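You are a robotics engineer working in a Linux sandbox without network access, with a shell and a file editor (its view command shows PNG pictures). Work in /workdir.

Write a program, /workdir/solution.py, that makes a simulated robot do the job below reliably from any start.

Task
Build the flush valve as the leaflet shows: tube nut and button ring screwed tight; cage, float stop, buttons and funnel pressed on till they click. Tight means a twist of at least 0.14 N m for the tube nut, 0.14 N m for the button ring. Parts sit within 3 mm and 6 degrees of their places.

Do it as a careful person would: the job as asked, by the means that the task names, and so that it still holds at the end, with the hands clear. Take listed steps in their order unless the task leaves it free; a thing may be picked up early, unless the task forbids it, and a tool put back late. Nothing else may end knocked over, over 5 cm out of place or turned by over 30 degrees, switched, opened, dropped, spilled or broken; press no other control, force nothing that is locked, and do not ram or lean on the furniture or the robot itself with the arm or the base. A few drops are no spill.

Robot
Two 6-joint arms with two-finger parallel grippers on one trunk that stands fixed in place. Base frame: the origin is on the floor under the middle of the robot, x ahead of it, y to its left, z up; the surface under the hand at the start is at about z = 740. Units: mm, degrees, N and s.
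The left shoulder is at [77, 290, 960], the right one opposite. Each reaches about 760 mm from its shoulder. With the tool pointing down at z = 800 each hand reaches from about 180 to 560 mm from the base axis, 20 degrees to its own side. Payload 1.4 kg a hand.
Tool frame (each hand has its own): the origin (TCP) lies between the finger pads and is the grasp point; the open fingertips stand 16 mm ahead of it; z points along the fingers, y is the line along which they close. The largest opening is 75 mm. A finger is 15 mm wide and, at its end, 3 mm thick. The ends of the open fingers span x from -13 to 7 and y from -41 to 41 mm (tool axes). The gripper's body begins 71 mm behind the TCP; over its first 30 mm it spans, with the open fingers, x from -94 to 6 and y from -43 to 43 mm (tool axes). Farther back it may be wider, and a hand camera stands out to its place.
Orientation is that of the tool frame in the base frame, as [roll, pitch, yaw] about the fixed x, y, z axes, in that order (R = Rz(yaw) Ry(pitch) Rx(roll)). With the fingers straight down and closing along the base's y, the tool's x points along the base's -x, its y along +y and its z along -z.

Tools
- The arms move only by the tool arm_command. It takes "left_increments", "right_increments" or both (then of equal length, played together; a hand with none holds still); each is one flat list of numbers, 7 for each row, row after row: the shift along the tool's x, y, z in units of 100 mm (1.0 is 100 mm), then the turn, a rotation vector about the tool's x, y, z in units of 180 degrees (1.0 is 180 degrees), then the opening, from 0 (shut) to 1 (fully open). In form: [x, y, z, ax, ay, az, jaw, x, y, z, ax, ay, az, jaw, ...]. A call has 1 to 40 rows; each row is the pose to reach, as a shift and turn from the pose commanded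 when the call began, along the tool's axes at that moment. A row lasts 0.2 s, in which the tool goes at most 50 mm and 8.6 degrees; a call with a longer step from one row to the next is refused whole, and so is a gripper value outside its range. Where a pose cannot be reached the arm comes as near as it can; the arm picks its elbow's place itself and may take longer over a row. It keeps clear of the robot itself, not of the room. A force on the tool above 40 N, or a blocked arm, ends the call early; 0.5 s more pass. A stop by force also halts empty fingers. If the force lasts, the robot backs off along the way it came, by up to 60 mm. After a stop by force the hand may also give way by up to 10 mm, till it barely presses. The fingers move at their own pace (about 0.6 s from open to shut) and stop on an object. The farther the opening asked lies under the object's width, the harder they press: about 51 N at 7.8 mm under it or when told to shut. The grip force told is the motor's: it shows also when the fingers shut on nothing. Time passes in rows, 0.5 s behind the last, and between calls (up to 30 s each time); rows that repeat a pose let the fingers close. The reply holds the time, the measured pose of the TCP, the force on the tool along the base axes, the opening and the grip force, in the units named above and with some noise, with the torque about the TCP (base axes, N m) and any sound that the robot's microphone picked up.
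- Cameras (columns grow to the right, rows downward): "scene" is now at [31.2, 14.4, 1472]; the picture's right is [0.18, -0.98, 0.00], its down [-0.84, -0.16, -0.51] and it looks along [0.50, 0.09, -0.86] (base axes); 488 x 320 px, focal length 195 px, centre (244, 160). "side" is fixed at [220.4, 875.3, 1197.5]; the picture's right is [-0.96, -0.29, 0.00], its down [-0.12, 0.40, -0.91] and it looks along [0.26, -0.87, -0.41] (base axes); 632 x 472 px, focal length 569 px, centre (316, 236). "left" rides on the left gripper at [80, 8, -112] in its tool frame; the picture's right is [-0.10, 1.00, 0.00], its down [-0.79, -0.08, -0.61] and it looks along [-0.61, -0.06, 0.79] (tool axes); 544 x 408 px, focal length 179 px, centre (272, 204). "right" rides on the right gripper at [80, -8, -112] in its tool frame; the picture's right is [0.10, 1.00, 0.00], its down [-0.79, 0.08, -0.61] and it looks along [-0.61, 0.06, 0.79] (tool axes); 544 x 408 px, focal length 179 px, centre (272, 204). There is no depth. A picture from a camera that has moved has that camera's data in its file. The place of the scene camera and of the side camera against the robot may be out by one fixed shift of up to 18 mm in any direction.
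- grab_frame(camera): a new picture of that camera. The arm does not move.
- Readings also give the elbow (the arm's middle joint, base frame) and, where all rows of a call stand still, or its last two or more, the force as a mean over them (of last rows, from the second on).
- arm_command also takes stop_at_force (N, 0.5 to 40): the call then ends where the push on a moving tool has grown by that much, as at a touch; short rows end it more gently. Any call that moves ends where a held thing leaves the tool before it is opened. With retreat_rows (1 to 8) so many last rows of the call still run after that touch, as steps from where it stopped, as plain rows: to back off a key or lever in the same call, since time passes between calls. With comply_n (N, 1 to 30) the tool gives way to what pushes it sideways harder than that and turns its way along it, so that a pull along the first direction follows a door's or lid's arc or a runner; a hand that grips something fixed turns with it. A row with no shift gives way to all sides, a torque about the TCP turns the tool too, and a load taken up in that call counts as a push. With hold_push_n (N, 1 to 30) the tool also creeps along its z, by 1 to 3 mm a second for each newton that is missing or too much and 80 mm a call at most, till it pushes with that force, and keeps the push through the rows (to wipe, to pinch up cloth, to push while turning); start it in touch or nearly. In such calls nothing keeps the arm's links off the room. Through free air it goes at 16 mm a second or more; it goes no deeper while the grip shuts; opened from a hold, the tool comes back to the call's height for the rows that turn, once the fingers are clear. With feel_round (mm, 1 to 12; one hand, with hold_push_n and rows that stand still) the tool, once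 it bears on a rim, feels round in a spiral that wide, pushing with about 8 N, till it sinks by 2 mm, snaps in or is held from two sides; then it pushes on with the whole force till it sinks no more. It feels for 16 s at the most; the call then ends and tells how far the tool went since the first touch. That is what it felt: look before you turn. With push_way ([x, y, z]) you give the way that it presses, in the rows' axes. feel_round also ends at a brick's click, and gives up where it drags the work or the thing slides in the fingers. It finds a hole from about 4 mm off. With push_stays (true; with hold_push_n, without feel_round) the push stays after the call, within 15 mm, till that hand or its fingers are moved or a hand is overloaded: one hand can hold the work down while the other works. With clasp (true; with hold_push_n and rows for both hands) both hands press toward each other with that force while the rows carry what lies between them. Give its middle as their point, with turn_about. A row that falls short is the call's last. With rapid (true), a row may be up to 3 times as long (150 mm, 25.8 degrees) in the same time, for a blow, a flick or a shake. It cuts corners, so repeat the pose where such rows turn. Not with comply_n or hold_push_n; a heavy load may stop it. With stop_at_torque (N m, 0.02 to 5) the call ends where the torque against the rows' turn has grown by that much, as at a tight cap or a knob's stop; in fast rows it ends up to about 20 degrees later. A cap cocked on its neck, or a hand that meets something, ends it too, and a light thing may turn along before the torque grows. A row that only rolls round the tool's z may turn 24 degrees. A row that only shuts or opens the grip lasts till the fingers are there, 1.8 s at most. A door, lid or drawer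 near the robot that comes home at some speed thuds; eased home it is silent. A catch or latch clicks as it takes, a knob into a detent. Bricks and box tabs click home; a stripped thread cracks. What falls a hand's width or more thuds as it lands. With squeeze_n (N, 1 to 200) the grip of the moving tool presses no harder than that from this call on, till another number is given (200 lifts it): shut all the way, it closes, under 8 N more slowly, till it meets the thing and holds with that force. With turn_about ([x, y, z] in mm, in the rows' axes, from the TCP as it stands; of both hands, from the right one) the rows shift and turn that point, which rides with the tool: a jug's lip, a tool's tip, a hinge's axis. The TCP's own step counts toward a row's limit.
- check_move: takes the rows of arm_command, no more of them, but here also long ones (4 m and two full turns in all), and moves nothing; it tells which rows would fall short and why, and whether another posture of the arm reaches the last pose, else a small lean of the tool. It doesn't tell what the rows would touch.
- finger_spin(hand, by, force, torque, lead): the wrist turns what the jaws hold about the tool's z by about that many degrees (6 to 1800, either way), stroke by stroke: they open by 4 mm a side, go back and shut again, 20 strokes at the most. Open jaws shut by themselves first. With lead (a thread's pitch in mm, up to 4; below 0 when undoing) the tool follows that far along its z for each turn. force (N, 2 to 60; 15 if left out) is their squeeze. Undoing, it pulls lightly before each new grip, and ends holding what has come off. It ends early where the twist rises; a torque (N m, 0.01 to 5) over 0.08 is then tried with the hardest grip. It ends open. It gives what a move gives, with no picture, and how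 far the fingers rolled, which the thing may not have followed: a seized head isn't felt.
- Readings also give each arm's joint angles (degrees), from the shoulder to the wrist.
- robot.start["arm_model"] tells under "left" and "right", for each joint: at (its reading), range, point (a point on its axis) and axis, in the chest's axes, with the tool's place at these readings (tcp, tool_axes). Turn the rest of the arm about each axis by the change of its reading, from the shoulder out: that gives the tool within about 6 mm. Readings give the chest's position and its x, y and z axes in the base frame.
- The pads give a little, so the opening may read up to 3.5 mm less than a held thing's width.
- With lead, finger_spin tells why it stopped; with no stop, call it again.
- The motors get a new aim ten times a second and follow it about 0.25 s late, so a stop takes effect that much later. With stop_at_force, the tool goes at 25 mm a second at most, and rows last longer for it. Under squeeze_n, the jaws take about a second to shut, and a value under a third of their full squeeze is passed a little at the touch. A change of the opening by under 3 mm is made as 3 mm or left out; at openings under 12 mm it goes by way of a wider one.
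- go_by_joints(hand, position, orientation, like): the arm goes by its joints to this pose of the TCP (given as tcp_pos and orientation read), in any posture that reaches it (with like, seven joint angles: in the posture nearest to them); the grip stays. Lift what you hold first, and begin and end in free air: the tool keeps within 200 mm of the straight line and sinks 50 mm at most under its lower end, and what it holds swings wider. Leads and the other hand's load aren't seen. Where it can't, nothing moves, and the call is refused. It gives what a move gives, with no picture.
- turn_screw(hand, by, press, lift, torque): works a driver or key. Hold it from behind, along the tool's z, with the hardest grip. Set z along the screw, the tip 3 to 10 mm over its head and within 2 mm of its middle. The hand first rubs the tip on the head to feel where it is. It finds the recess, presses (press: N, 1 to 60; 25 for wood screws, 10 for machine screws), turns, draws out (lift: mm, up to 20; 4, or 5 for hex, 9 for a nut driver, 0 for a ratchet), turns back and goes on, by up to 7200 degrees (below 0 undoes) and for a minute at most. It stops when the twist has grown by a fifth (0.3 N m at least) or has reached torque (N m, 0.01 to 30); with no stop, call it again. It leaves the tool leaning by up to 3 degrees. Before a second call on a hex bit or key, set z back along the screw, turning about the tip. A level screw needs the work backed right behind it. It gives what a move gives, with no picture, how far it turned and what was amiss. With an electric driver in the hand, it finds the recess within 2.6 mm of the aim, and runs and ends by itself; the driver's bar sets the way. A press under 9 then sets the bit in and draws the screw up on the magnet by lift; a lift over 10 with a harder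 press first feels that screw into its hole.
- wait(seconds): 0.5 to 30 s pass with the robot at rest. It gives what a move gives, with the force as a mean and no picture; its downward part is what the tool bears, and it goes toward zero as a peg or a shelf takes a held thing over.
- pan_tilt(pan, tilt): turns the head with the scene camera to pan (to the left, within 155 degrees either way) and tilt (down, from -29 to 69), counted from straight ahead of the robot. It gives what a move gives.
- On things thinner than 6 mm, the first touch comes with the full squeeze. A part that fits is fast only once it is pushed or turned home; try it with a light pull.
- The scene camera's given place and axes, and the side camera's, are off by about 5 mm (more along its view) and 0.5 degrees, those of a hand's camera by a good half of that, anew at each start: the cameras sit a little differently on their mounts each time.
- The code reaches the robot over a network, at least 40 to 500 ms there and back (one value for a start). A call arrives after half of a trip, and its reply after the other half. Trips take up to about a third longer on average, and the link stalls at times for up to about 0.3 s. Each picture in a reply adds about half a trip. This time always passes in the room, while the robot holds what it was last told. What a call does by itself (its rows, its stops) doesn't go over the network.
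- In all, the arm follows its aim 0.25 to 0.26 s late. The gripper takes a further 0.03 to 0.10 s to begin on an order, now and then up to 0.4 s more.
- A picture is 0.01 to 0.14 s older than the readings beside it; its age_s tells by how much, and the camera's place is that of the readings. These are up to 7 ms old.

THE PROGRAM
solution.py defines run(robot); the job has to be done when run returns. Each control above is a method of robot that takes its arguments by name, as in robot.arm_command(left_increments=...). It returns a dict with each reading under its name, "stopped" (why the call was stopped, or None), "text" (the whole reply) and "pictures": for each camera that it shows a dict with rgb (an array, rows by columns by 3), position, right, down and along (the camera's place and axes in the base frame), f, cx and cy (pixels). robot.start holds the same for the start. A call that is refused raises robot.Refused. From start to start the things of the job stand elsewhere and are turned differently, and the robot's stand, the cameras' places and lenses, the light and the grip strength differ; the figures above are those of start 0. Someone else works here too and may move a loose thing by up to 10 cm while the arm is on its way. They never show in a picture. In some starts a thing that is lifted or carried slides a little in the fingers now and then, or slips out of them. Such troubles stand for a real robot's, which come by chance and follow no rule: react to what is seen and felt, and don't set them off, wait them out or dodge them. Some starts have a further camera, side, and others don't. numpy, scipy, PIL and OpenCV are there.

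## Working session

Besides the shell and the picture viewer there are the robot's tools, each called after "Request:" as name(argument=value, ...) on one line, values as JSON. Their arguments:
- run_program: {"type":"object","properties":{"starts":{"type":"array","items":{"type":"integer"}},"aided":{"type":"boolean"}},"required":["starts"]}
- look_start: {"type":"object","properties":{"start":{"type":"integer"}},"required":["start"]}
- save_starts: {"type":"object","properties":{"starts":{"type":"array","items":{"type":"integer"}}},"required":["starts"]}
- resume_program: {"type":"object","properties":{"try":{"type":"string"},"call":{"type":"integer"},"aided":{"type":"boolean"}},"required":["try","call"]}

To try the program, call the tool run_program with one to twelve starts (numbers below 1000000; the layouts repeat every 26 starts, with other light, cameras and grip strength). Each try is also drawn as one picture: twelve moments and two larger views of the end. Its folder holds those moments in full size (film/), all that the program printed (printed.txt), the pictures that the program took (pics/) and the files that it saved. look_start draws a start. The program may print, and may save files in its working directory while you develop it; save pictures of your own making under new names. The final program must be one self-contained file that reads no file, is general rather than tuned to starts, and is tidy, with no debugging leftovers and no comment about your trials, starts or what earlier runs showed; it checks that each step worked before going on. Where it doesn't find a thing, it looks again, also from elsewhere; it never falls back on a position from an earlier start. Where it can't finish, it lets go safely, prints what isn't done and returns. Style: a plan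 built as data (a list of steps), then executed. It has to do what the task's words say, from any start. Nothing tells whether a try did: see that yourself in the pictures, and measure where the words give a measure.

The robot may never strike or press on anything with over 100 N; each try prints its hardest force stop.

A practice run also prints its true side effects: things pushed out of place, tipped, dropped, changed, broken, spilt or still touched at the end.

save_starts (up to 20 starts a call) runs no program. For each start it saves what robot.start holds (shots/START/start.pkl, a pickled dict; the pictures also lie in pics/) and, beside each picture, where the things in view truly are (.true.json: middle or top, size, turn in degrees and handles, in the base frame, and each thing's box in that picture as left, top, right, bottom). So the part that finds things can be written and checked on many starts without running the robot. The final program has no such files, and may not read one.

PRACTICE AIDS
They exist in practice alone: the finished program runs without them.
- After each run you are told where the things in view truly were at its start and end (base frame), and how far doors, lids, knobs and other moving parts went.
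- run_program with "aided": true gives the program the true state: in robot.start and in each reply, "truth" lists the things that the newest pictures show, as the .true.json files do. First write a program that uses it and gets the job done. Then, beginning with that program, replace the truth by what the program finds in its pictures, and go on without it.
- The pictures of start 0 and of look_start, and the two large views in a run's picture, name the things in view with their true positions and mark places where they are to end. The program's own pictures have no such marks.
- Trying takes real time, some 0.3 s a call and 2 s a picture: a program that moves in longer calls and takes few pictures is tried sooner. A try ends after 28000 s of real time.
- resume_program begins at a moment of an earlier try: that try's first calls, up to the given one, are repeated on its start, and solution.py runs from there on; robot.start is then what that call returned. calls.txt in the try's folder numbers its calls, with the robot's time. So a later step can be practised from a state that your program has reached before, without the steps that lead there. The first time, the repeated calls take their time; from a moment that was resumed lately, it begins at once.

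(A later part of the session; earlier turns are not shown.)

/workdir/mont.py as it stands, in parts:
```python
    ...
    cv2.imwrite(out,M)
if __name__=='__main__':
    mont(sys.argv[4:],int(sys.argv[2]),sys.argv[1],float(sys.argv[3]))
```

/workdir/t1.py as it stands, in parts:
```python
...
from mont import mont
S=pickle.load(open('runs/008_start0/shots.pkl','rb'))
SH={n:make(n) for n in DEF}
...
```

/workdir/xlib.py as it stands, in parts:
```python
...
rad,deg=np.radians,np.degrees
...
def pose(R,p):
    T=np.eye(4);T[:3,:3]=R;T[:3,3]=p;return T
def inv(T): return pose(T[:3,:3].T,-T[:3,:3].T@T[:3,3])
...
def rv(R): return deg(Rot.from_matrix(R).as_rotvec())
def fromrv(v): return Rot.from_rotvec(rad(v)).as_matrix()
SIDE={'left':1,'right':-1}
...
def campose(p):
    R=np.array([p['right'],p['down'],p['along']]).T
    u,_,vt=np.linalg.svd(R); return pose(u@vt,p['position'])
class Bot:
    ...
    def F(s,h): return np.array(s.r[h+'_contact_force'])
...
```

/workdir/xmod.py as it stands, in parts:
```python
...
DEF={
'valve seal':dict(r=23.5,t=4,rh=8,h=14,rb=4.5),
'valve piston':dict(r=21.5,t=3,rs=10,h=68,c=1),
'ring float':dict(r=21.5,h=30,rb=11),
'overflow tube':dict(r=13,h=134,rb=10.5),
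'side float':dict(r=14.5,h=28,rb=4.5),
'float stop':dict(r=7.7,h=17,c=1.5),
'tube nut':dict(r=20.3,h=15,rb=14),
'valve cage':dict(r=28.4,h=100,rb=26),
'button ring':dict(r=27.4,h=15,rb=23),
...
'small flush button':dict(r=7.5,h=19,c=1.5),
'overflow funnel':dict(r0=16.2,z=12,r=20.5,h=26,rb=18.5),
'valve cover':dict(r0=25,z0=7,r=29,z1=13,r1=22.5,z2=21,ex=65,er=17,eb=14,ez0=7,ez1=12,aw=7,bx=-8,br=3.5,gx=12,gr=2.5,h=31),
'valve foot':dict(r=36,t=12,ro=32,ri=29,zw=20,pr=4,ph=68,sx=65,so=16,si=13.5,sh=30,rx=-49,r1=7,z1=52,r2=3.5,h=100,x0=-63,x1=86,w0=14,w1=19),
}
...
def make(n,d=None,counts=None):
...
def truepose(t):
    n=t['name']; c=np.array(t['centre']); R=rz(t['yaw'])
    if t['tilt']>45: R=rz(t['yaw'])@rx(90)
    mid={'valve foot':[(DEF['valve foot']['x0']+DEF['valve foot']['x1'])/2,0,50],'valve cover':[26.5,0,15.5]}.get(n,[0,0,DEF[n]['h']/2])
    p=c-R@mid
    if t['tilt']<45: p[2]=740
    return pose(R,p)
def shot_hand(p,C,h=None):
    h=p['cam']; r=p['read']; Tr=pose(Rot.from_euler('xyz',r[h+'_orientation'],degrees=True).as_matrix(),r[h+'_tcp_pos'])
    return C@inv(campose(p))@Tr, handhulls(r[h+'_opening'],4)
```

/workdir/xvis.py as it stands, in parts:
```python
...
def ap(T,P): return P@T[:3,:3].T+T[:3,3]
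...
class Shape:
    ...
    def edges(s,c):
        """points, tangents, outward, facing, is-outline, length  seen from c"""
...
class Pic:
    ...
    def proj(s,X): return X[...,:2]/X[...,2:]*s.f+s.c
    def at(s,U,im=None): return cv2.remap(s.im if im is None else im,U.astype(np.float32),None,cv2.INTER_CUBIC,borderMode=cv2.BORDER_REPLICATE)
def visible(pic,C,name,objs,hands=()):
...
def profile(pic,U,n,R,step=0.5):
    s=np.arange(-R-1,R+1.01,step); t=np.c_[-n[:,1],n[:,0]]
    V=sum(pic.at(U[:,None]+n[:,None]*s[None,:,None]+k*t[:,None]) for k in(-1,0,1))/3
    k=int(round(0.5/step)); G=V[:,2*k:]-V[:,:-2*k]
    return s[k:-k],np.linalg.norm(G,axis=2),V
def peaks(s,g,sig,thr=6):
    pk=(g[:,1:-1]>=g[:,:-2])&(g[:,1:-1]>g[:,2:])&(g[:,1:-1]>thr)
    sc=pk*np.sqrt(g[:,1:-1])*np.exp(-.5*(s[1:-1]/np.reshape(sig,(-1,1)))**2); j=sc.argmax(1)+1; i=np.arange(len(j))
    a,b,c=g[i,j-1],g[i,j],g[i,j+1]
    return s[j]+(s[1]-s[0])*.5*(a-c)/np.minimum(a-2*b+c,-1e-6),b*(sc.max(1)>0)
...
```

View /workdir/v/a.png

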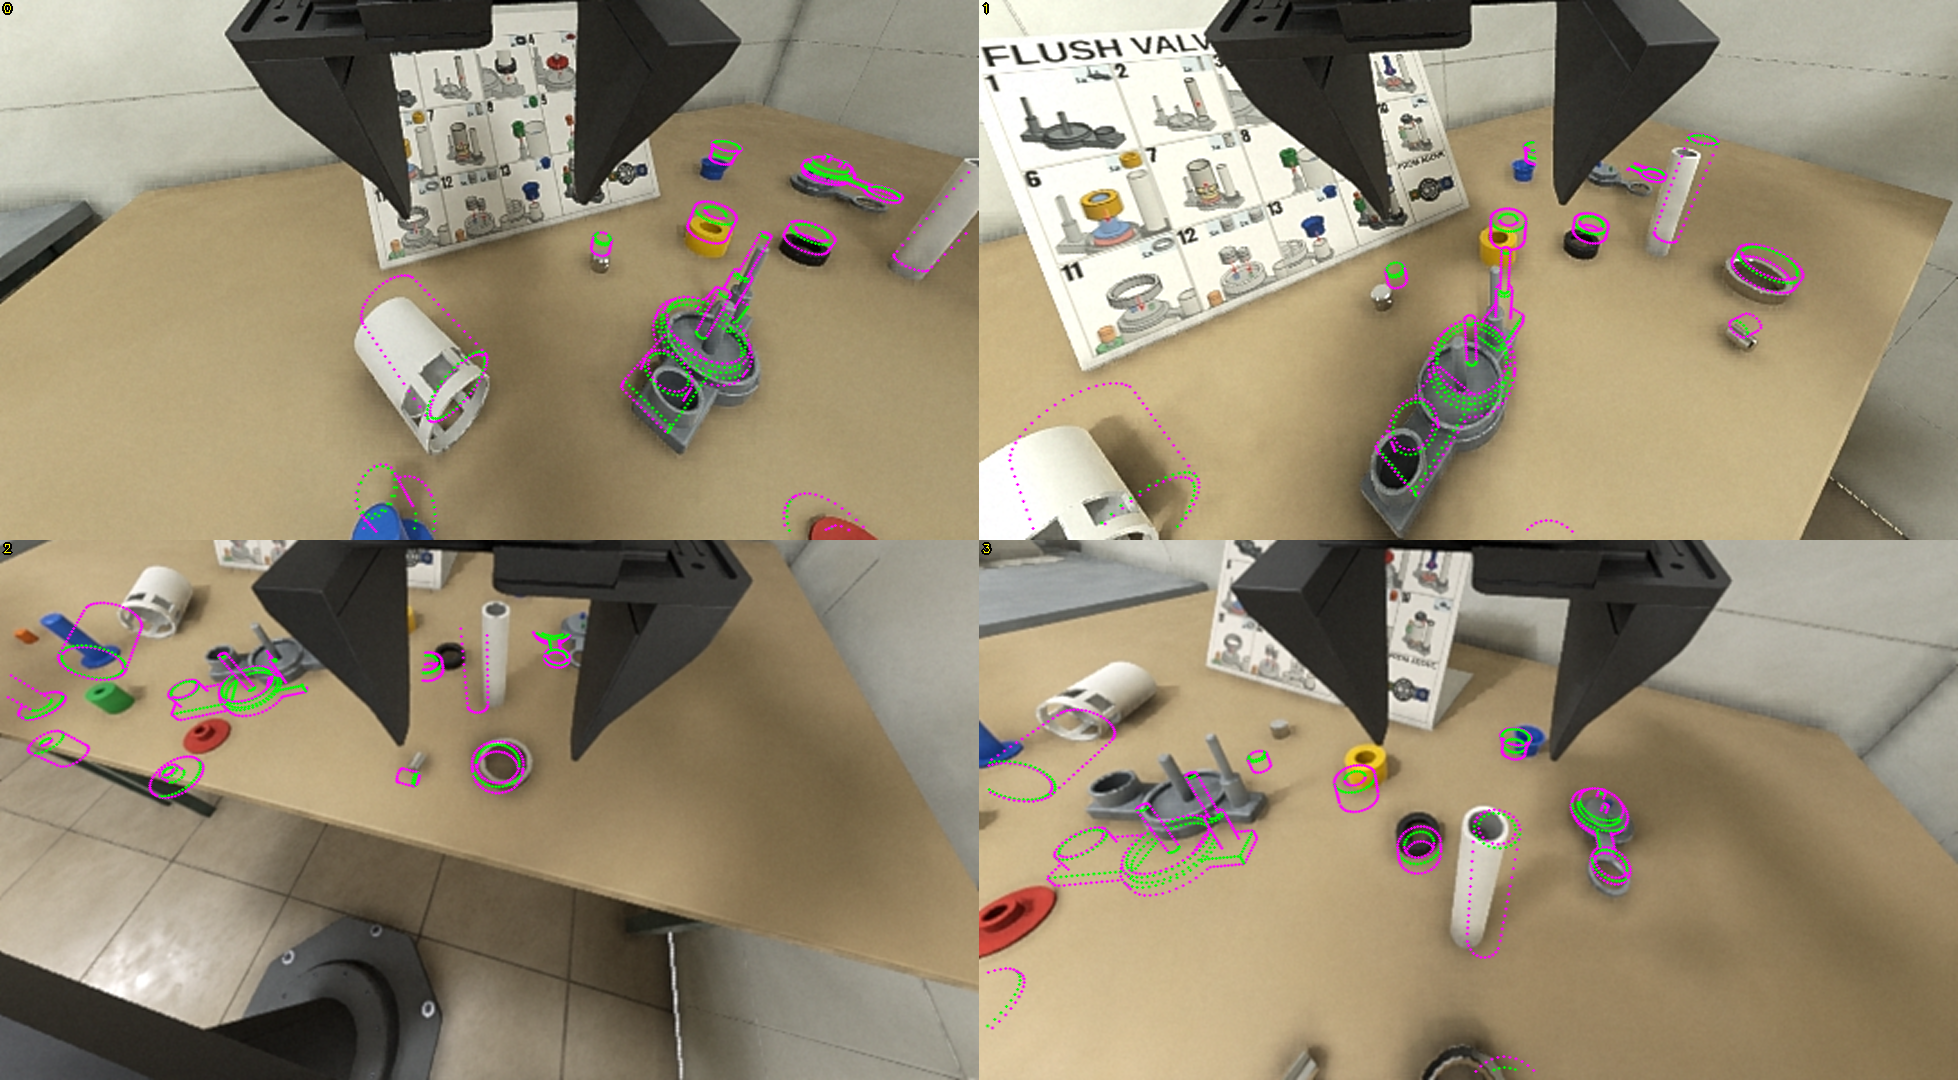

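```bash
cd /workdir; cat >> xvis.py <<'E'
def orient_map(im,sig=0.8,eps=5.):
    b=cv2.GaussianBlur(im,(0,0),sig); gx=cv2.Sobel(b,-1,1,0,scale=1/8); gy=cv2.Sobel(b,-1,0,1,scale=1/8)
    a,c,d=(gx*gx).sum(2),(gy*gy).sum(2),(gx*gy).sum(2); t=a+c+eps**2
    return np.dstack([(a-c)/t,2*d/t])
def scoremap(F,U,n,out,w,R,lam=1.):
    """F: H,W,3 = cos2, sin2, colour likelihood"""
    lo=np.floor(U.min(0)).astype(int)-4; hi=np.ceil(U.max(0)).astype(int)+5; K=np.zeros((hi[1]-lo[1],hi[0]-lo[0],3),np.float32)
    w=w*np.where(out,1,0.5); w=w/w.sum(); wo=w*out/max((w*out).sum(),1e-6)*lam
    def splat(P,ch,v):
        P=P-lo; i=np.floor(P).astype(int); f=P-i
        for a in(0,1):
            for b in(0,1): np.add.at(K[...,ch],(i[:,1]+b,i[:,0]+a),v*abs(1-a-f[:,0])*abs(1-b-f[:,1]))
    splat(U,0,w*(n[:,0]**2-n[:,1]**2)); splat(U,1,w*2*n[:,0]*n[:,1]); splat(U-1.5*n,2,wo); splat(U+2*n,2,-wo)
    a,b=lo-R,hi+R; h,ww=F.shape[:2]; W=np.zeros((b[1]-a[1],b[0]-a[0],3),np.float32)
    x0,y0,x1,y1=max(a[0],0),max(a[1],0),min(b[0],ww),min(b[1],h); W[y0-a[1]:y1-a[1],x0-a[0]:x1-a[0]]=F[y0:y1,x0:x1]
    return cv2.matchTemplate(W,K,cv2.TM_CCORR)
def twist(x,piv): R=fromrv(x[3:]); return pose(R,piv-R@piv+x[:3])
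def jac(pic,C,Xw,n,piv):
    X=ap(inv(C),Xw); g=np.c_[n,-(n*X[:,:2]).sum(1)/X[:,2]]*pic.f/X[:,2:]@C[:3,:3].T
    return np.c_[g,rad(np.cross(Xw-piv,g))]
E
cat > xfit.py <<'E'
from xmod import *
COL={'valve seal':'red','valve piston':'blue','overflow funnel':'blue','ring float':'yellow','side float':'green','float stop':'orange','tube nut':'black','overflow tube':'white','valve cage':'white','valve foot':'grey','valve cover':'grey'}
def classes(rgb):
    hsv=cv2.cvtColor(cv2.GaussianBlur(rgb.astype(np.float32)/255,(0,0),.7),cv2.COLOR_RGB2HSV); h,s,v=hsv[...,0],hsv[...,1],hsv[...,2]
    hu=lambda a,w:abs((h-a+180)%360-180)<w
    return dict(red=hu(2,11)&(s>.55),orange=hu(22,10)&(s>.68),yellow=hu(46,12)&(s>.68),green=hu(125,35)&(s>.4),blue=hu(222,20)&(s>.55),black=v<.22,white=(s<.2)&(v>.45),grey=((s<.17)|hu(215,40))&(s<.45)&(v>.2)&(v<.8))
def world_pts(objs,nme,C,idx):
    sh,T=objs[nme]; return ap(T,sh.edges(ap(inv(T),C[:3,3]))[0][idx])
def matches(pic,C,objs,hands,R,names=None):
    M=[]
    for nme in names or objs:
        idx,U,n,out,ln=visible(pic,C,nme,objs,hands)
        if len(idx)<10: continue
        s,g,_=profile(pic,U,n,R); d,b=peaks(s,g,R*0.6)
        w=np.minimum(ln,2.5)/2.5*np.where(out,1,.4)*b/(b+15)*(0.3 if 'button' in nme else 1)
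        M.append(dict(name=nme,idx=idx,U=U+d[:,None]*n,n=n,d=d,w=w,out=out,X=world_pts(objs,nme,C,idx)))
    return M
def refine(pic,C,objs,p,Rs=(4,3,2,2,1.5),names=None):
    for R in Rs:
        M=matches(pic,C,objs,[shot_hand(p,C)] if p['cam'] in SIDE else [],R,names)
        if not M: return C,None,0
        X,n,U,w=[np.concatenate([m[k] for m in M]) for k in('X','n','U','w')]
        for it in range(3):
            d=((U-pic.proj(ap(inv(C),X)))*n).sum(1); J=-jac(pic,C,X,n,C[:3,3]); ww=w/(1+(d/(R*.3))**2)
            H=J.T@(J*ww[:,None])+np.diag([1e-2]*3+[.1]*3); C=twist(np.linalg.solve(H,J.T@(ww*d)),C[:3,3])@C
    return C,H,(w*(abs(d)<.6)).sum()/max(w.sum(),1e-6)
def coarse(pic,C0,objs,p,R=45):
    O=orient_map(pic.im); cl=classes(pic.rgb); hands=[shot_hand(p,C0)] if p['cam'] in SIDE else []; maps=[]
    for nme in objs:
        if nme not in COL: continue
        idx,U,n,out,ln=visible(pic,C0,nme,objs,hands)
        if len(idx)<15: continue
        S=scoremap(np.dstack([O,cl[COL[nme]].astype(np.float32)]),U,n,out,ln,R); Xw=world_pts(objs,nme,C0,idx).mean(0)
        j=np.unravel_index(S.argmax(),S.shape); maps.append((nme,Xw,cv2.dilate(S,np.ones((5,5))),np.array([j[1]-R,j[0]-R]),S.max()))
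    if len(maps)<3: return None
    X=np.array([m[1] for m in maps]); U0=pic.proj(ap(inv(C0),X)); W=C0[:3,3]+C0[:3,:3]@[0,120,0]
    P=np.diag(1/np.array([6,6,6,4,4,4.])**2); best=(-1,None)
    def solve(ii):
        C=C0; x=np.zeros(6)
        for it in range(3):
            Xi=np.repeat(X[ii],2,0); n=np.tile(np.eye(2),(len(ii),1)); J=-jac(pic,C,Xi,n,W)
            d=(U0[ii]+[maps[i][3] for i in ii]-pic.proj(ap(inv(C),X[ii]))).ravel()
            x=x+np.linalg.solve(J.T@J/4+P,J.T@d/4-P@x); C=twist(x,W)@C0
        return C,x
    for a in range(len(maps)):
        for b in range(a):
            C,x=solve([a,b]); dd=pic.proj(ap(inv(C),X))-U0; ii=[i for i in range(len(maps)) if np.linalg.norm(dd[i]-maps[i][3])<7]
            if len(ii)<3: continue
            C,x=solve(ii); dd=np.clip(pic.proj(ap(inv(C),X))-U0+R,0,2*R).round().astype(int)
            sc=sum(m[2][d[1],d[0]] for m,d in zip(maps,dd))-0.02*x@P@x
            if sc>best[0]: best=(sc,C)
    return best[1]
if __name__=='__main__':
    import sys
    SH={n:make(n) for n in DEF}
    for run in sys.argv[1:]:
        S=pickle.load(open(run+'/shots.pkl','rb')); out=[]
        for i,p in enumerate(S):
            pic=Pic(p); objs={n:(SH[n],truepose(t)) for n,t in p['truth'].items() if n in SH}
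            C=coarse(pic,pic.read,objs,p)
            if C is None: continue
            C,H,q=refine(pic,C,objs,p)
            if H is None: continue
            out.append((i,C,H,q)); print(run,i,p['cam'],round(q,2),C[:3,3]-pic.read[:3,3],rv(C[:3,:3]@pic.read[:3,:3].T),np.sqrt(np.diag(np.linalg.inv(H))).max().round(2))
        pickle.dump(out,open(run+'/cams.pkl','wb'))
E
export OMP_NUM_THREADS=1 OPENBLAS_NUM_THREADS=1; time python3 xfit.py runs/008_start{0,3,8,10} > v/fit.txt; head -32 v/fit.txt | cut -c16-; wc -l v/fit.txt
```

```text
 0 scene 0.9 [0.84 9.66 3.12] [ 0.67 -0.14  0.1 ] 4.44
 1 side 0.8 [1.18 5.95 7.63] [-0.09 -0.04 -0.11] 1.3
 2 left 0.79 [-6.59 12.35 -6.6 ] [ 1.56 -3.88 -2.04] 1.44
 3 left 0.81 [-5.64 11.98 -7.39] [ 0.5  -4.64 -2.2 ] 0.96
 4 left 0.83 [ -4.91   5.91 -10.24] [-1.74 -4.3  -1.72] 1.0
 5 left 0.7 [-1.27  6.33 -6.58] [-1.11 -4.11 -2.  ] 0.66
 6 left 0.72 [-2.22 -2.18 -6.87] [-2.04 -3.29 -2.05] 0.7
 7 left 0.75 [ -1.59  -2.31 -11.28] [-3.35 -1.99 -1.66] 0.94
 8 left 0.74 [-10.61 -11.91  -0.28] [-2.36 -1.39 -1.98] 0.48
 9 left 0.68 [-10.38 -12.45 -13.3 ] [-4.55 -2.33 -1.35] 1.0
 10 left 0.7 [-3.28 -8.41 -8.08] [-2.7  -1.45 -1.93] 1.59
 11 left 0.62 [ -5.37  -8.79 -12.56] [-3.51 -2.71 -1.79] 0.96
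 12 left 0.69 [ -2.65   1.66 -13.7 ] [-2.9  -3.73 -1.69] 0.73
 13 left 0.79 [ -1.89   5.41 -12.94] [-2.3  -3.63 -1.28] 1.42
 14 left 0.78 [ -8.36   5.66 -10.17] [-2.89 -3.63 -1.27] 0.76
 15 left 0.79 [-12.3    1.62  -1.92] [-3.11 -3.24 -1.9 ] 1.2
 16 left 0.75 [-12.78  -3.56   4.89] [-3.28 -2.54 -1.35] 1.27
 18 right 0.75 [  2.   -11.16   0.94] [-2.17  2.15  7.34] 0.7
 19 right 0.82 [ 10.06 -13.2    0.33] [-0.24  1.89  7.89] 1.49
 20 right 0.69 [  8.98 -12.17   1.03] [-3.32  1.45  7.25] 0.53
 21 right 0.71 [ 12.27 -10.1   -0.11] [-4.11  0.08  7.37] 0.4
 22 right 0.7 [15.58 -9.5  -1.58] [-1.99  0.63  7.85] 0.77
 23 right 0.67 [14.56 22.92 -1.52] [-3.93  2.35  7.66] 1.23
 24 right 0.62 [21.53 18.63  4.12] [-4.97  2.11  7.41] 1.35
 25 right 0.65 [24.26 10.03 -0.62] [-2.2   1.03  8.1 ] 1.4
 26 right 0.65 [25.19 -2.03  3.1 ] [-4.3   0.2   7.67] 0.97
 27 right 0.68 [16.68 -5.6  -0.11] [-1.11  1.41  8.02] 0.54
 28 right 0.78 [ 14.14 -13.15   5.9 ] [-0.84  4.2   7.76] 1.35
 29 right 0.74 [  2.44 -13.18  -5.58] [-1.36  0.06  7.61] 0.84
 30 right 0.63 [ -5.5  -11.75 -10.41] [-5.07  0.69  7.25] 0.86
 31 right 0.6 [-13.31  -5.69  -4.14] [-0.53 -0.17  8.14] 1.16
 0 scene 0.82 [ 6.09  6.53 25.15] [ 0.16  0.27 -0.35] 4.91
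125 v/fit.txt
real	0m25.069s
user	0m24.320s
sys	0m0.224s
```

```bash
cd /workdir; cat > xerr.py <<'E'
from xmod import *
from scipy.optimize import least_squares
import sys
def load(runs,qmin=0.55):
    G=[]
    for run in runs:
        S=pickle.load(open(run+'/shots.pkl','rb')); C=pickle.load(open(run+'/cams.pkl','rb'))
        for h in SIDE:
            L=[]
            for i,c,H,q in C:
                p=S[i]
                if p['cam']!=h or q<qmin: continue
                r=p['read']; Tr=pose(Rot.from_euler('xyz',r[h+'_orientation'],degrees=True).as_matrix(),r[h+'_tcp_pos'])
                L.append(dict(i=i,C=c,H=H,q=np.delete(r[h+'_joint angles'],2),M=inv(Tr)@campose(p),tag=p['tag']))
            if len(L)>4: G.append((run,h,L))
    return G
MASS=[(1,2,.5,1.2),(2,3,.5,1.0),(3,4,.5,.45)]
def grav(h,q):
    T,P,A=fk(h,q,True); tau=np.zeros(6)
    items=[(2,(P[1]+P[2])/2,1.3),(3,(P[2]+P[3])/2,1.0),(4,(P[3]+P[4])/2,.45),(5,ap(T,np.array([-44,0,-160.])),.4),(6,ap(T,np.array([-40,0,-85.])),.7)]
    for k,c,m in items:
        for j in range(k): tau[j]+=A[j]@np.cross(c-P[j],[0,0,-9.81*m])/1000
    return tau
def res(h,L,x,sag,extra=None):
    R=[];Wt=[]
    for l in L:
        C=fk(h,l['q']+x[:6]+sag(l))@l['M']@pose(fromrv(x[9:12]),x[6:9])
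        e=np.r_[l['C'][:3,3]-C[:3,3],rv(l['C'][:3,:3]@C[:3,:3].T)]
        cov=np.linalg.inv(l['H'])*.5+np.diag([.3,.3,.3,.05,.05,.05])**2
        R.append(e);Wt.append(np.linalg.solve(np.linalg.cholesky(cov),e))
    return np.array(R),np.array(Wt)
if __name__=='__main__':
    for run,h,L in load(sys.argv[1:]):
        for l in L: l['tau']=grav(h,l['q'])
        for mode in (0,1):
            sag=lambda x:(lambda l:mode*l['tau']*np.r_[0,x[12:16],0])
            f=lambda x:np.r_[res(h,L,x,sag(x))[1].ravel(),x[:6]/5,x[6:9]/3,x[9:12]/.3,x[12:]/1]
            r=least_squares(f,np.zeros(16),loss='soft_l1',f_scale=2); e,w=res(h,L,r.x,sag(r.x))
            print(run[-7:],h[0],len(L),'off',r.x[:6],'mnt',r.x[6:12].round(1),'sag',r.x[12:],'rms',np.sqrt((e**2).mean(0)),'chi',np.sqrt((w**2).mean()).round(1))
E
python3 xerr.py runs/008_start{0,3,8,10}
```

```text
_start0 l 15 off [ 0.8  -1.52  3.32 -5.36 -1.3  -1.19] mnt [ 5.8 -0.2 -3.6 -0.2 -0.1 -0.4] sag [0. 0. 0. 0.] rms [6.63 4.85 2.66 0.55 0.67 0.21] chi 7.9
_start0 l 15 off [ 0.76 -3.93  6.2  -4.23 -1.26 -1.22] mnt [ 5.6 -3.8  2.6 -0.2 -0.1 -0.4] sag [ 0.2  -0.68  1.26  1.27] rms [6.39 5.16 2.23 0.44 0.72 0.2 ] chi 7.5
_start0 r 14 off [ 0.23  2.2  -1.91  1.58  0.96 -7.75] mnt [-0.2  2.5 -0.8 -0.   0.2  0.1] sag [0. 0. 0. 0.] rms [4.2  2.34 2.66 0.4  0.41 0.16] chi 5.1
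_start0 r 14 off [ 0.31  3.58 -2.09  1.91  0.99 -7.71] mnt [-0.7 -0.1  0.1 -0.   0.2  0.1] sag [-0.13 -0.12  0.8   0.68] rms [3.51 2.65 1.73 0.53 0.43 0.16] chi 4.8
_start3 l 14 off [-0.11  0.29 -1.4   2.27  1.09  1.51] mnt [-1.2 -3.7 13.5  0.1  0.   0.1] sag [0. 0. 0. 0.] rms [2.14 1.88 3.17 0.24 0.51 0.12] chi 3.0
_start3 l 14 off [-0.08  0.09 -3.37  2.48  1.06  1.51] mnt [-1.1 -4.9 15.5  0.1  0.1  0.1] sag [-0.    0.34  0.48 -0.46] rms [2.02 1.83 3.06 0.26 0.5  0.12] chi 2.5
_start3 r 15 off [-1.38  3.99 -8.17  9.24 -0.15 -1.24] mnt [ 0.5 -5.8 12.6 -0.1  0.3  0.1] sag [0. 0. 0. 0.] rms [4.38 6.29 4.29 0.55 0.53 0.2 ] chi 9.0
_start3 r 15 off [-1.79  5.96 -6.96  9.18 -0.66 -1.7 ] mnt [ 2.6 -6.9 13.3 -0.1 -0.1 -0.2] sag [-0.22 -0.31  1.57 -0.38] rms [4.   6.   2.88 0.47 0.53 0.17] chi 8.6
_start8 l 14 off [-1.36 -0.43  1.84 -1.81 -2.65  2.57] mnt [ 0.3  2.7  3.7  0.1 -0.3 -0.1] sag [0. 0. 0. 0.] rms [2.1  2.11 1.76 0.31 0.42 0.16] chi 3.9
_start8 l 14 off [-1.33 -2.18  5.64 -1.49 -2.63  2.59] mnt [ 0.5  1.9  5.2  0.1 -0.2 -0.1] sag [ 0.19 -0.8   0.92  0.42] rms [2.24 2.18 1.45 0.35 0.43 0.16] chi 3.4
_start8 r 15 off [ 0.04  1.85 -3.19  3.65  1.59 -1.3 ] mnt [ 0.4 -0.2  8.8  0.3 -0.  -0.1] sag [0. 0. 0. 0.] rms [2.62 3.57 1.53 0.25 0.23 0.17] chi 5.3
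_start8 r 15 off [ 0.09  2.86 -2.13  3.16  1.57 -1.26] mnt [ 0.3  0.7  7.2  0.1 -0.2 -0.2] sag [-0.1  -0.17  0.84 -1.77] rms [2.68 3.57 1.1  0.28 0.31 0.17] chi 5.0
start10 l 15 off [ 1.36  1.17 -0.91  0.82  4.02 -1.84] mnt [ 2.7  1.3 -5.1 -0.1 -0.  -0.1] sag [0. 0. 0. 0.] rms [1.38 1.91 3.16 0.56 0.49 0.25] chi 4.4
start10 l 15 off [ 1.42  1.51 -1.9   1.34  4.07 -1.77] mnt [ 2.8 -0.3 -2.8 -0.2  0.  -0.1] sag [-0.06  0.11  0.49  2.02] rms [1.47 1.94 3.13 0.58 0.49 0.25] chi 4.4
start10 r 15 off [-1.42  0.96 -0.43  0.96 -2.51 -0.68] mnt [-0.5 -0.7 -2.9 -0.1  0.2  0.2] sag [0. 0. 0. 0.] rms [1.78 1.63 1.51 0.34 0.33 0.19] chi 4.0
start10 r 15 off [-1.43  0.69 -2.05  1.26 -2.48 -0.68] mnt [-0.5 -1.2 -1.9 -0.1  0.2  0.2] sag [ 0.02  0.29 -0.28  0.4 ] rms [1.83 1.56 1.56 0.32 0.33 0.18] chi 3.9
```

```bash
cd /workdir; cat > xerr2.py <<'E'
from xerr import *
G=load(sys.argv[1:])
for run,h,L in G:
    prev=None
    for l in L:
        l['tau']=grav(h,l['q']); l['dir']=np.sign(l['q']-prev) if prev is not None else np.zeros(6); prev=l['q']
def model(h,l,P):
    q=l['q']+P.get('off',0)+P.get('sag',0)*l['tau']+P.get('back',0)*l['dir']+P.get('gsign',0)*np.tanh(l['tau']/.1)+P.get('scale',0)*rad(l['q']-[0,30,90,50,90,0])
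    T=fk(h,q)
    if 'tool' in P: T=T@pose(fromrv(P['tool'][3:]),P['tool'][:3])
    if 'base' in P: T=twist(P['base'],np.array([60,300*SIDE[h],960]))@T
    return T@l['M']@pose(fromrv(P['mnt'][3:]),P['mnt'][:3])
PRI=dict(off=5,mnt=np.r_[3,3,3,.3,.3,.3],tool=np.r_[15,15,15,5,5,5],base=np.r_[10,10,10,2,2,2],sag=2,back=1,gsign=1,scale=3)
def fit(h,L,keys):
    def un(x): return {k:x[6*i:6*i+6] for i,k in enumerate(keys)}
    def rs(x):
        P=un(x);R=[];W=[]
        for l in L:
            C=model(h,l,P); e=np.r_[l['C'][:3,3]-C[:3,3],rv(l['C'][:3,:3]@C[:3,:3].T)]
            cov=np.linalg.inv(l['H'])*.5+np.diag([.3,.3,.3,.05,.05,.05])**2
            R.append(e);W.append(np.linalg.solve(np.linalg.cholesky(cov),e))
        return np.array(R),np.array(W)
    r=least_squares(lambda x:np.r_[rs(x)[1].ravel(),np.concatenate([v/PRI[k] for k,v in un(x).items()])],np.zeros(6*len(keys)),method='lm')
    e,w=rs(r.x); return un(r.x),e,w
if __name__=='__main__':
  for keys in (['off','tool'],['off','base'],['off','tool','base'],['off','tool','sag'],['off','tool','back'],['off','tool','scale']):
    print(keys,[np.sqrt((fit(h,L,['mnt']+keys)[2]**2).mean()).round(1).item() for run,h,L in G])
E
python3 xerr2.py runs/008_start{0,3,8,10}
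```

```text
['off', 'tool'] [7.6, 5.1, 2.9, 8.9, 3.8, 5.3, 4.4, 3.8]
['off', 'base'] [2.2, 2.1, 2.0, 2.7, 1.7, 2.0, 2.7, 1.7]
['off', 'tool', 'base'] [2.2, 2.1, 2.0, 2.7, 1.7, 2.0, 2.7, 1.7]
['off', 'tool', 'sag'] [7.2, 4.6, 2.5, 8.2, 3.4, 4.9, 4.2, 3.8]
['off', 'tool', 'back'] [7.2, 4.6, 2.7, 8.4, 3.8, 4.8, 4.0, 3.7]
['off', 'tool', 'scale'] [5.9, 3.9, 2.5, 7.3, 3.4, 4.1, 4.0, 3.7]
```

```bash
cd /workdir; cat > t2.py <<'E'
from xerr2 import *
for run,h,L in G:
    P,e,w=fit(h,L,['mnt','off','base']); print(run[-7:],h[0],*[f'{k} {v.round(1)}' for k,v in P.items()],'rms',np.sqrt((e**2).mean(0)))
for keys in (['sag'],['back'],['gsign'],['scale'],['sag','back'],['sag','gsign']):
    R=[fit(h,L,['mnt','off','base']+keys) for run,h,L in G]
    print(keys,[np.sqrt((r[2]**2).mean()).round(1).item() for r in R])
    if len(keys)==1:
        for r in R[:6]: print('   ',r[0][keys[0]],r[0]['base'],r[0]['off'])
E
python3 t2.py runs/008_start{0,3,8,10}
```

```text
_start0 l mnt [1.9 1.4 2.  0.  0.1 0. ] off [-0.6  0.8 -1.3 -3.3 -1.7 -2.4] base [-19.3  -0.6  -5.1   0.2  -0.5   0.1] rms [2.05 1.45 1.73 0.27 0.37 0.15]
_start0 r mnt [-1.1  1.5 -2.1 -0.1  0.1  0.1] off [ 0.2  1.4  0.4  1.   0.5 -7.8] base [ 7.8  5.2 -1.5  0.  -1.   0. ] rms [2.33 1.27 1.65 0.22 0.43 0.15]
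_start3 l mnt [-1.5  0.8  6.5  0.   0.1  0.1] off [ 0.3  0.1 -0.   1.4  1.2  1.9] base [ 6.1  2.  -5.8 -0.2 -0.4 -0.1] rms [1.47 1.38 2.83 0.17 0.49 0.12]
_start3 r mnt [-1.   5.6 -1.  -0.4 -0.2 -0.1] off [-0.2  0.6 -0.4  5.7 -1.1 -0.3] base [21.9 -2.5 -9.  -0.1 -0.6 -0. ] rms [1.63 1.51 2.32 0.3  0.37 0.16]
_start8 l mnt [ 0.5  1.2  3.3 -0.1 -0.1 -0.1] off [-0.7  1.1 -0.1 -0.7 -3.1  3.1] base [-2.2  5.5 -3.7  0.3 -0.9  0.1] rms [0.81 0.86 0.81 0.18 0.16 0.15]
_start8 r mnt [-1.4  4.4  1.7  0.2 -0.1 -0. ] off [ 0.3  0.7  0.4  1.9  1.3 -1.1] base [10.4  3.  -3.8 -0.1 -0.7  0. ] rms [1.21 1.07 0.88 0.17 0.22 0.17]
start10 l mnt [ 3.4  2.9 -6.9 -0.1  0.1  0. ] off [ 0.9  1.7  0.4  0.1  3.6 -2.1] base [ 2.6 -3.  -2.1 -0.3 -1.5 -0.1] rms [1.19 1.91 2.43 0.21 0.38 0.25]
start10 r mnt [-0.6  0.6 -3.8  0.   0.   0. ] off [-0.7  1.   0.3  0.9 -3.1 -0. ] base [ 5.3 -4.2 -3.7  0.  -0.9 -0.1] rms [1.02 0.78 0.8  0.12 0.19 0.16]
['sag'] [2.1, 2.0, 1.7, 2.3, 1.5, 1.8, 2.6, 1.4]
    [ 0.    0.04 -0.08  0.53  0.24  0.69] [-19.05  -0.4   -3.12   0.14  -0.5    0.09] [-0.56  0.21 -0.73 -3.2  -1.67 -2.35]
    [ 0.    0.01 -0.03  0.59  1.27 -0.95] [ 7.68  5.28  1.15  0.02 -1.    0.03] [ 0.16  1.1   0.52  1.12  0.51 -7.78]
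    [ 0.    0.02  0.47  0.06  0.66 -1.15] [ 5.62  2.06 -1.54 -0.22 -0.4  -0.06] [ 0.37 -0.07 -2.33  1.36  1.22  1.96]
    [ 0.    0.01 -0.12  1.08  1.31  3.83] [21.29 -3.21  0.01  0.07 -0.9  -0.02] [-0.11  0.98  0.89  4.6  -1.02 -0.2 ]
    [ 0.   -0.02 -0.07  0.49  0.85 -0.54] [-2.93  5.7   0.97  0.22 -1.02  0.11] [-0.71  1.54  0.45 -1.15 -3.11  3.03]
    [0.   0.04 0.11 0.49 0.52 0.3 ] [10.56  3.13 -1.46 -0.04 -0.74  0.04] [ 0.28  0.07 -0.1   1.99  1.34 -1.05]
['back'] [2.0, 1.9, 1.7, 2.5, 1.3, 1.6, 2.5, 1.4]
    [-0.11  0.03  0.04 -0.05  0.    0.  ] [-18.84  -0.13  -4.86   0.24  -0.54   0.08] [-0.53  0.84 -1.23 -3.33 -1.81 -2.34]
    [-0.08 -0.04 -0.04 -0.1  -0.11 -0.02] [ 7.61  4.82 -1.65 -0.05 -0.93  0.03] [ 0.2   1.26  0.01  1.43  0.49 -7.73]
    [-0.11 -0.01 -0.02 -0.1  -0.05 -0.03] [ 5.72  2.84 -6.48 -0.28 -0.46 -0.07] [ 0.45  0.27 -0.47  1.82  1.24  2.05]
    [-0.1  -0.08 -0.1  -0.09 -0.09  0.02] [21.35 -3.12 -8.08 -0.08 -0.76 -0.03] [-0.16  0.85 -0.75  5.9  -1.15 -0.28]
    [-0.09  0.01  0.06 -0.08 -0.09 -0.01] [-3.12  5.98 -4.57  0.33 -0.86  0.11] [-0.69  1.1  -0.91 -0.   -3.16  3.04]
    [-0.12 -0.11 -0.14 -0.06 -0.06 -0.11] [10.6   2.39 -1.48 -0.15 -0.66  0.06] [ 0.36  0.67  0.78  1.41  1.35 -0.93]
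['gsign'] [2.1, 2.0, 1.7, 2.2, 1.5, 1.9, 2.6, 1.5]
    [ 0.    0.03 -0.05  0.12  0.04  0.22] [-19.44  -0.01  -2.9    0.16  -0.51   0.09] [-0.55  0.79 -1.17 -3.34 -1.7  -2.33]
    [ 0.    0.05  0.02  0.19  0.24 -0.52] [ 7.44  5.16  1.71  0.02 -1.05  0.02] [ 0.14  1.25  0.39  1.01  0.46 -7.78]
    [ 0.    0.01 -0.01  0.27  0.07 -0.66] [ 5.16  2.34 -2.99 -0.2  -0.42 -0.05] [ 0.33  0.15 -0.3   1.55  1.16  1.93]
    [0.   0.04 0.01 0.32 0.2  1.48] [21.03 -2.98 -0.67  0.03 -0.8  -0.02] [-0.16  0.98  0.22  4.65 -1.03 -0.23]
    [ 0.    0.05  0.    0.15  0.26 -0.46] [-2.75  5.94  0.37  0.21 -1.04  0.11] [-0.67  1.24  0.02 -1.   -3.07  3.07]
    [0.   0.03 0.02 0.21 0.06 0.23] [10.11  2.7  -1.25 -0.06 -0.77  0.05] [ 0.3   0.69  0.46  1.71  1.27 -1.03]
['scale'] [2.0, 1.9, 1.8, 2.3, 1.5, 1.8, 2.6, 1.5]
    [-0.1   0.34 -0.09 -0.69 -0.11  0.06] [-19.49  -0.05  -5.14   0.11  -0.5    0.08] [-0.51  0.67 -1.63 -2.56 -1.68 -2.33]
    [ 0.11 -0.2  -0.39 -0.87 -0.76 -0.01] [ 8.23  5.88  1.88  0.01 -0.97  0.01] [ 0.08  0.91  0.68  1.31  0.52 -7.82]
    [-0.02 -0.17 -0.43 -1.03 -0.49  0.03] [ 5.47  2.09 -2.3  -0.32 -0.49 -0.06] [ 0.39  0.11 -0.01  1.72  1.29  1.97]
    [ 0.12  0.07 -0.26 -1.69 -0.96  0.01] [22.07 -2.87 -5.45  0.04 -0.96 -0.03] [-0.17  0.7  -0.53  6.39 -1.09 -0.23]
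    [ 0.05  0.33  0.24 -0.51 -0.46 -0.05] [-2.55  5.81 -4.6   0.19 -1.    0.11] [-0.72  1.18 -0.83  0.17 -3.11  3.04]
    [-0.05 -0.02 -0.38 -0.85 -0.37  0.  ] [10.36  3.11 -2.57 -0.04 -0.75  0.04] [ 0.27  0.43  0.33  2.36  1.31 -1.06]
['sag', 'back'] [1.9, 1.8, 1.5, 2.1, 1.2, 1.5, 2.4, 1.2]
['sag', 'gsign'] [2.0, 1.9, 1.6, 2.1, 1.4, 1.8, 2.5, 1.3]
```

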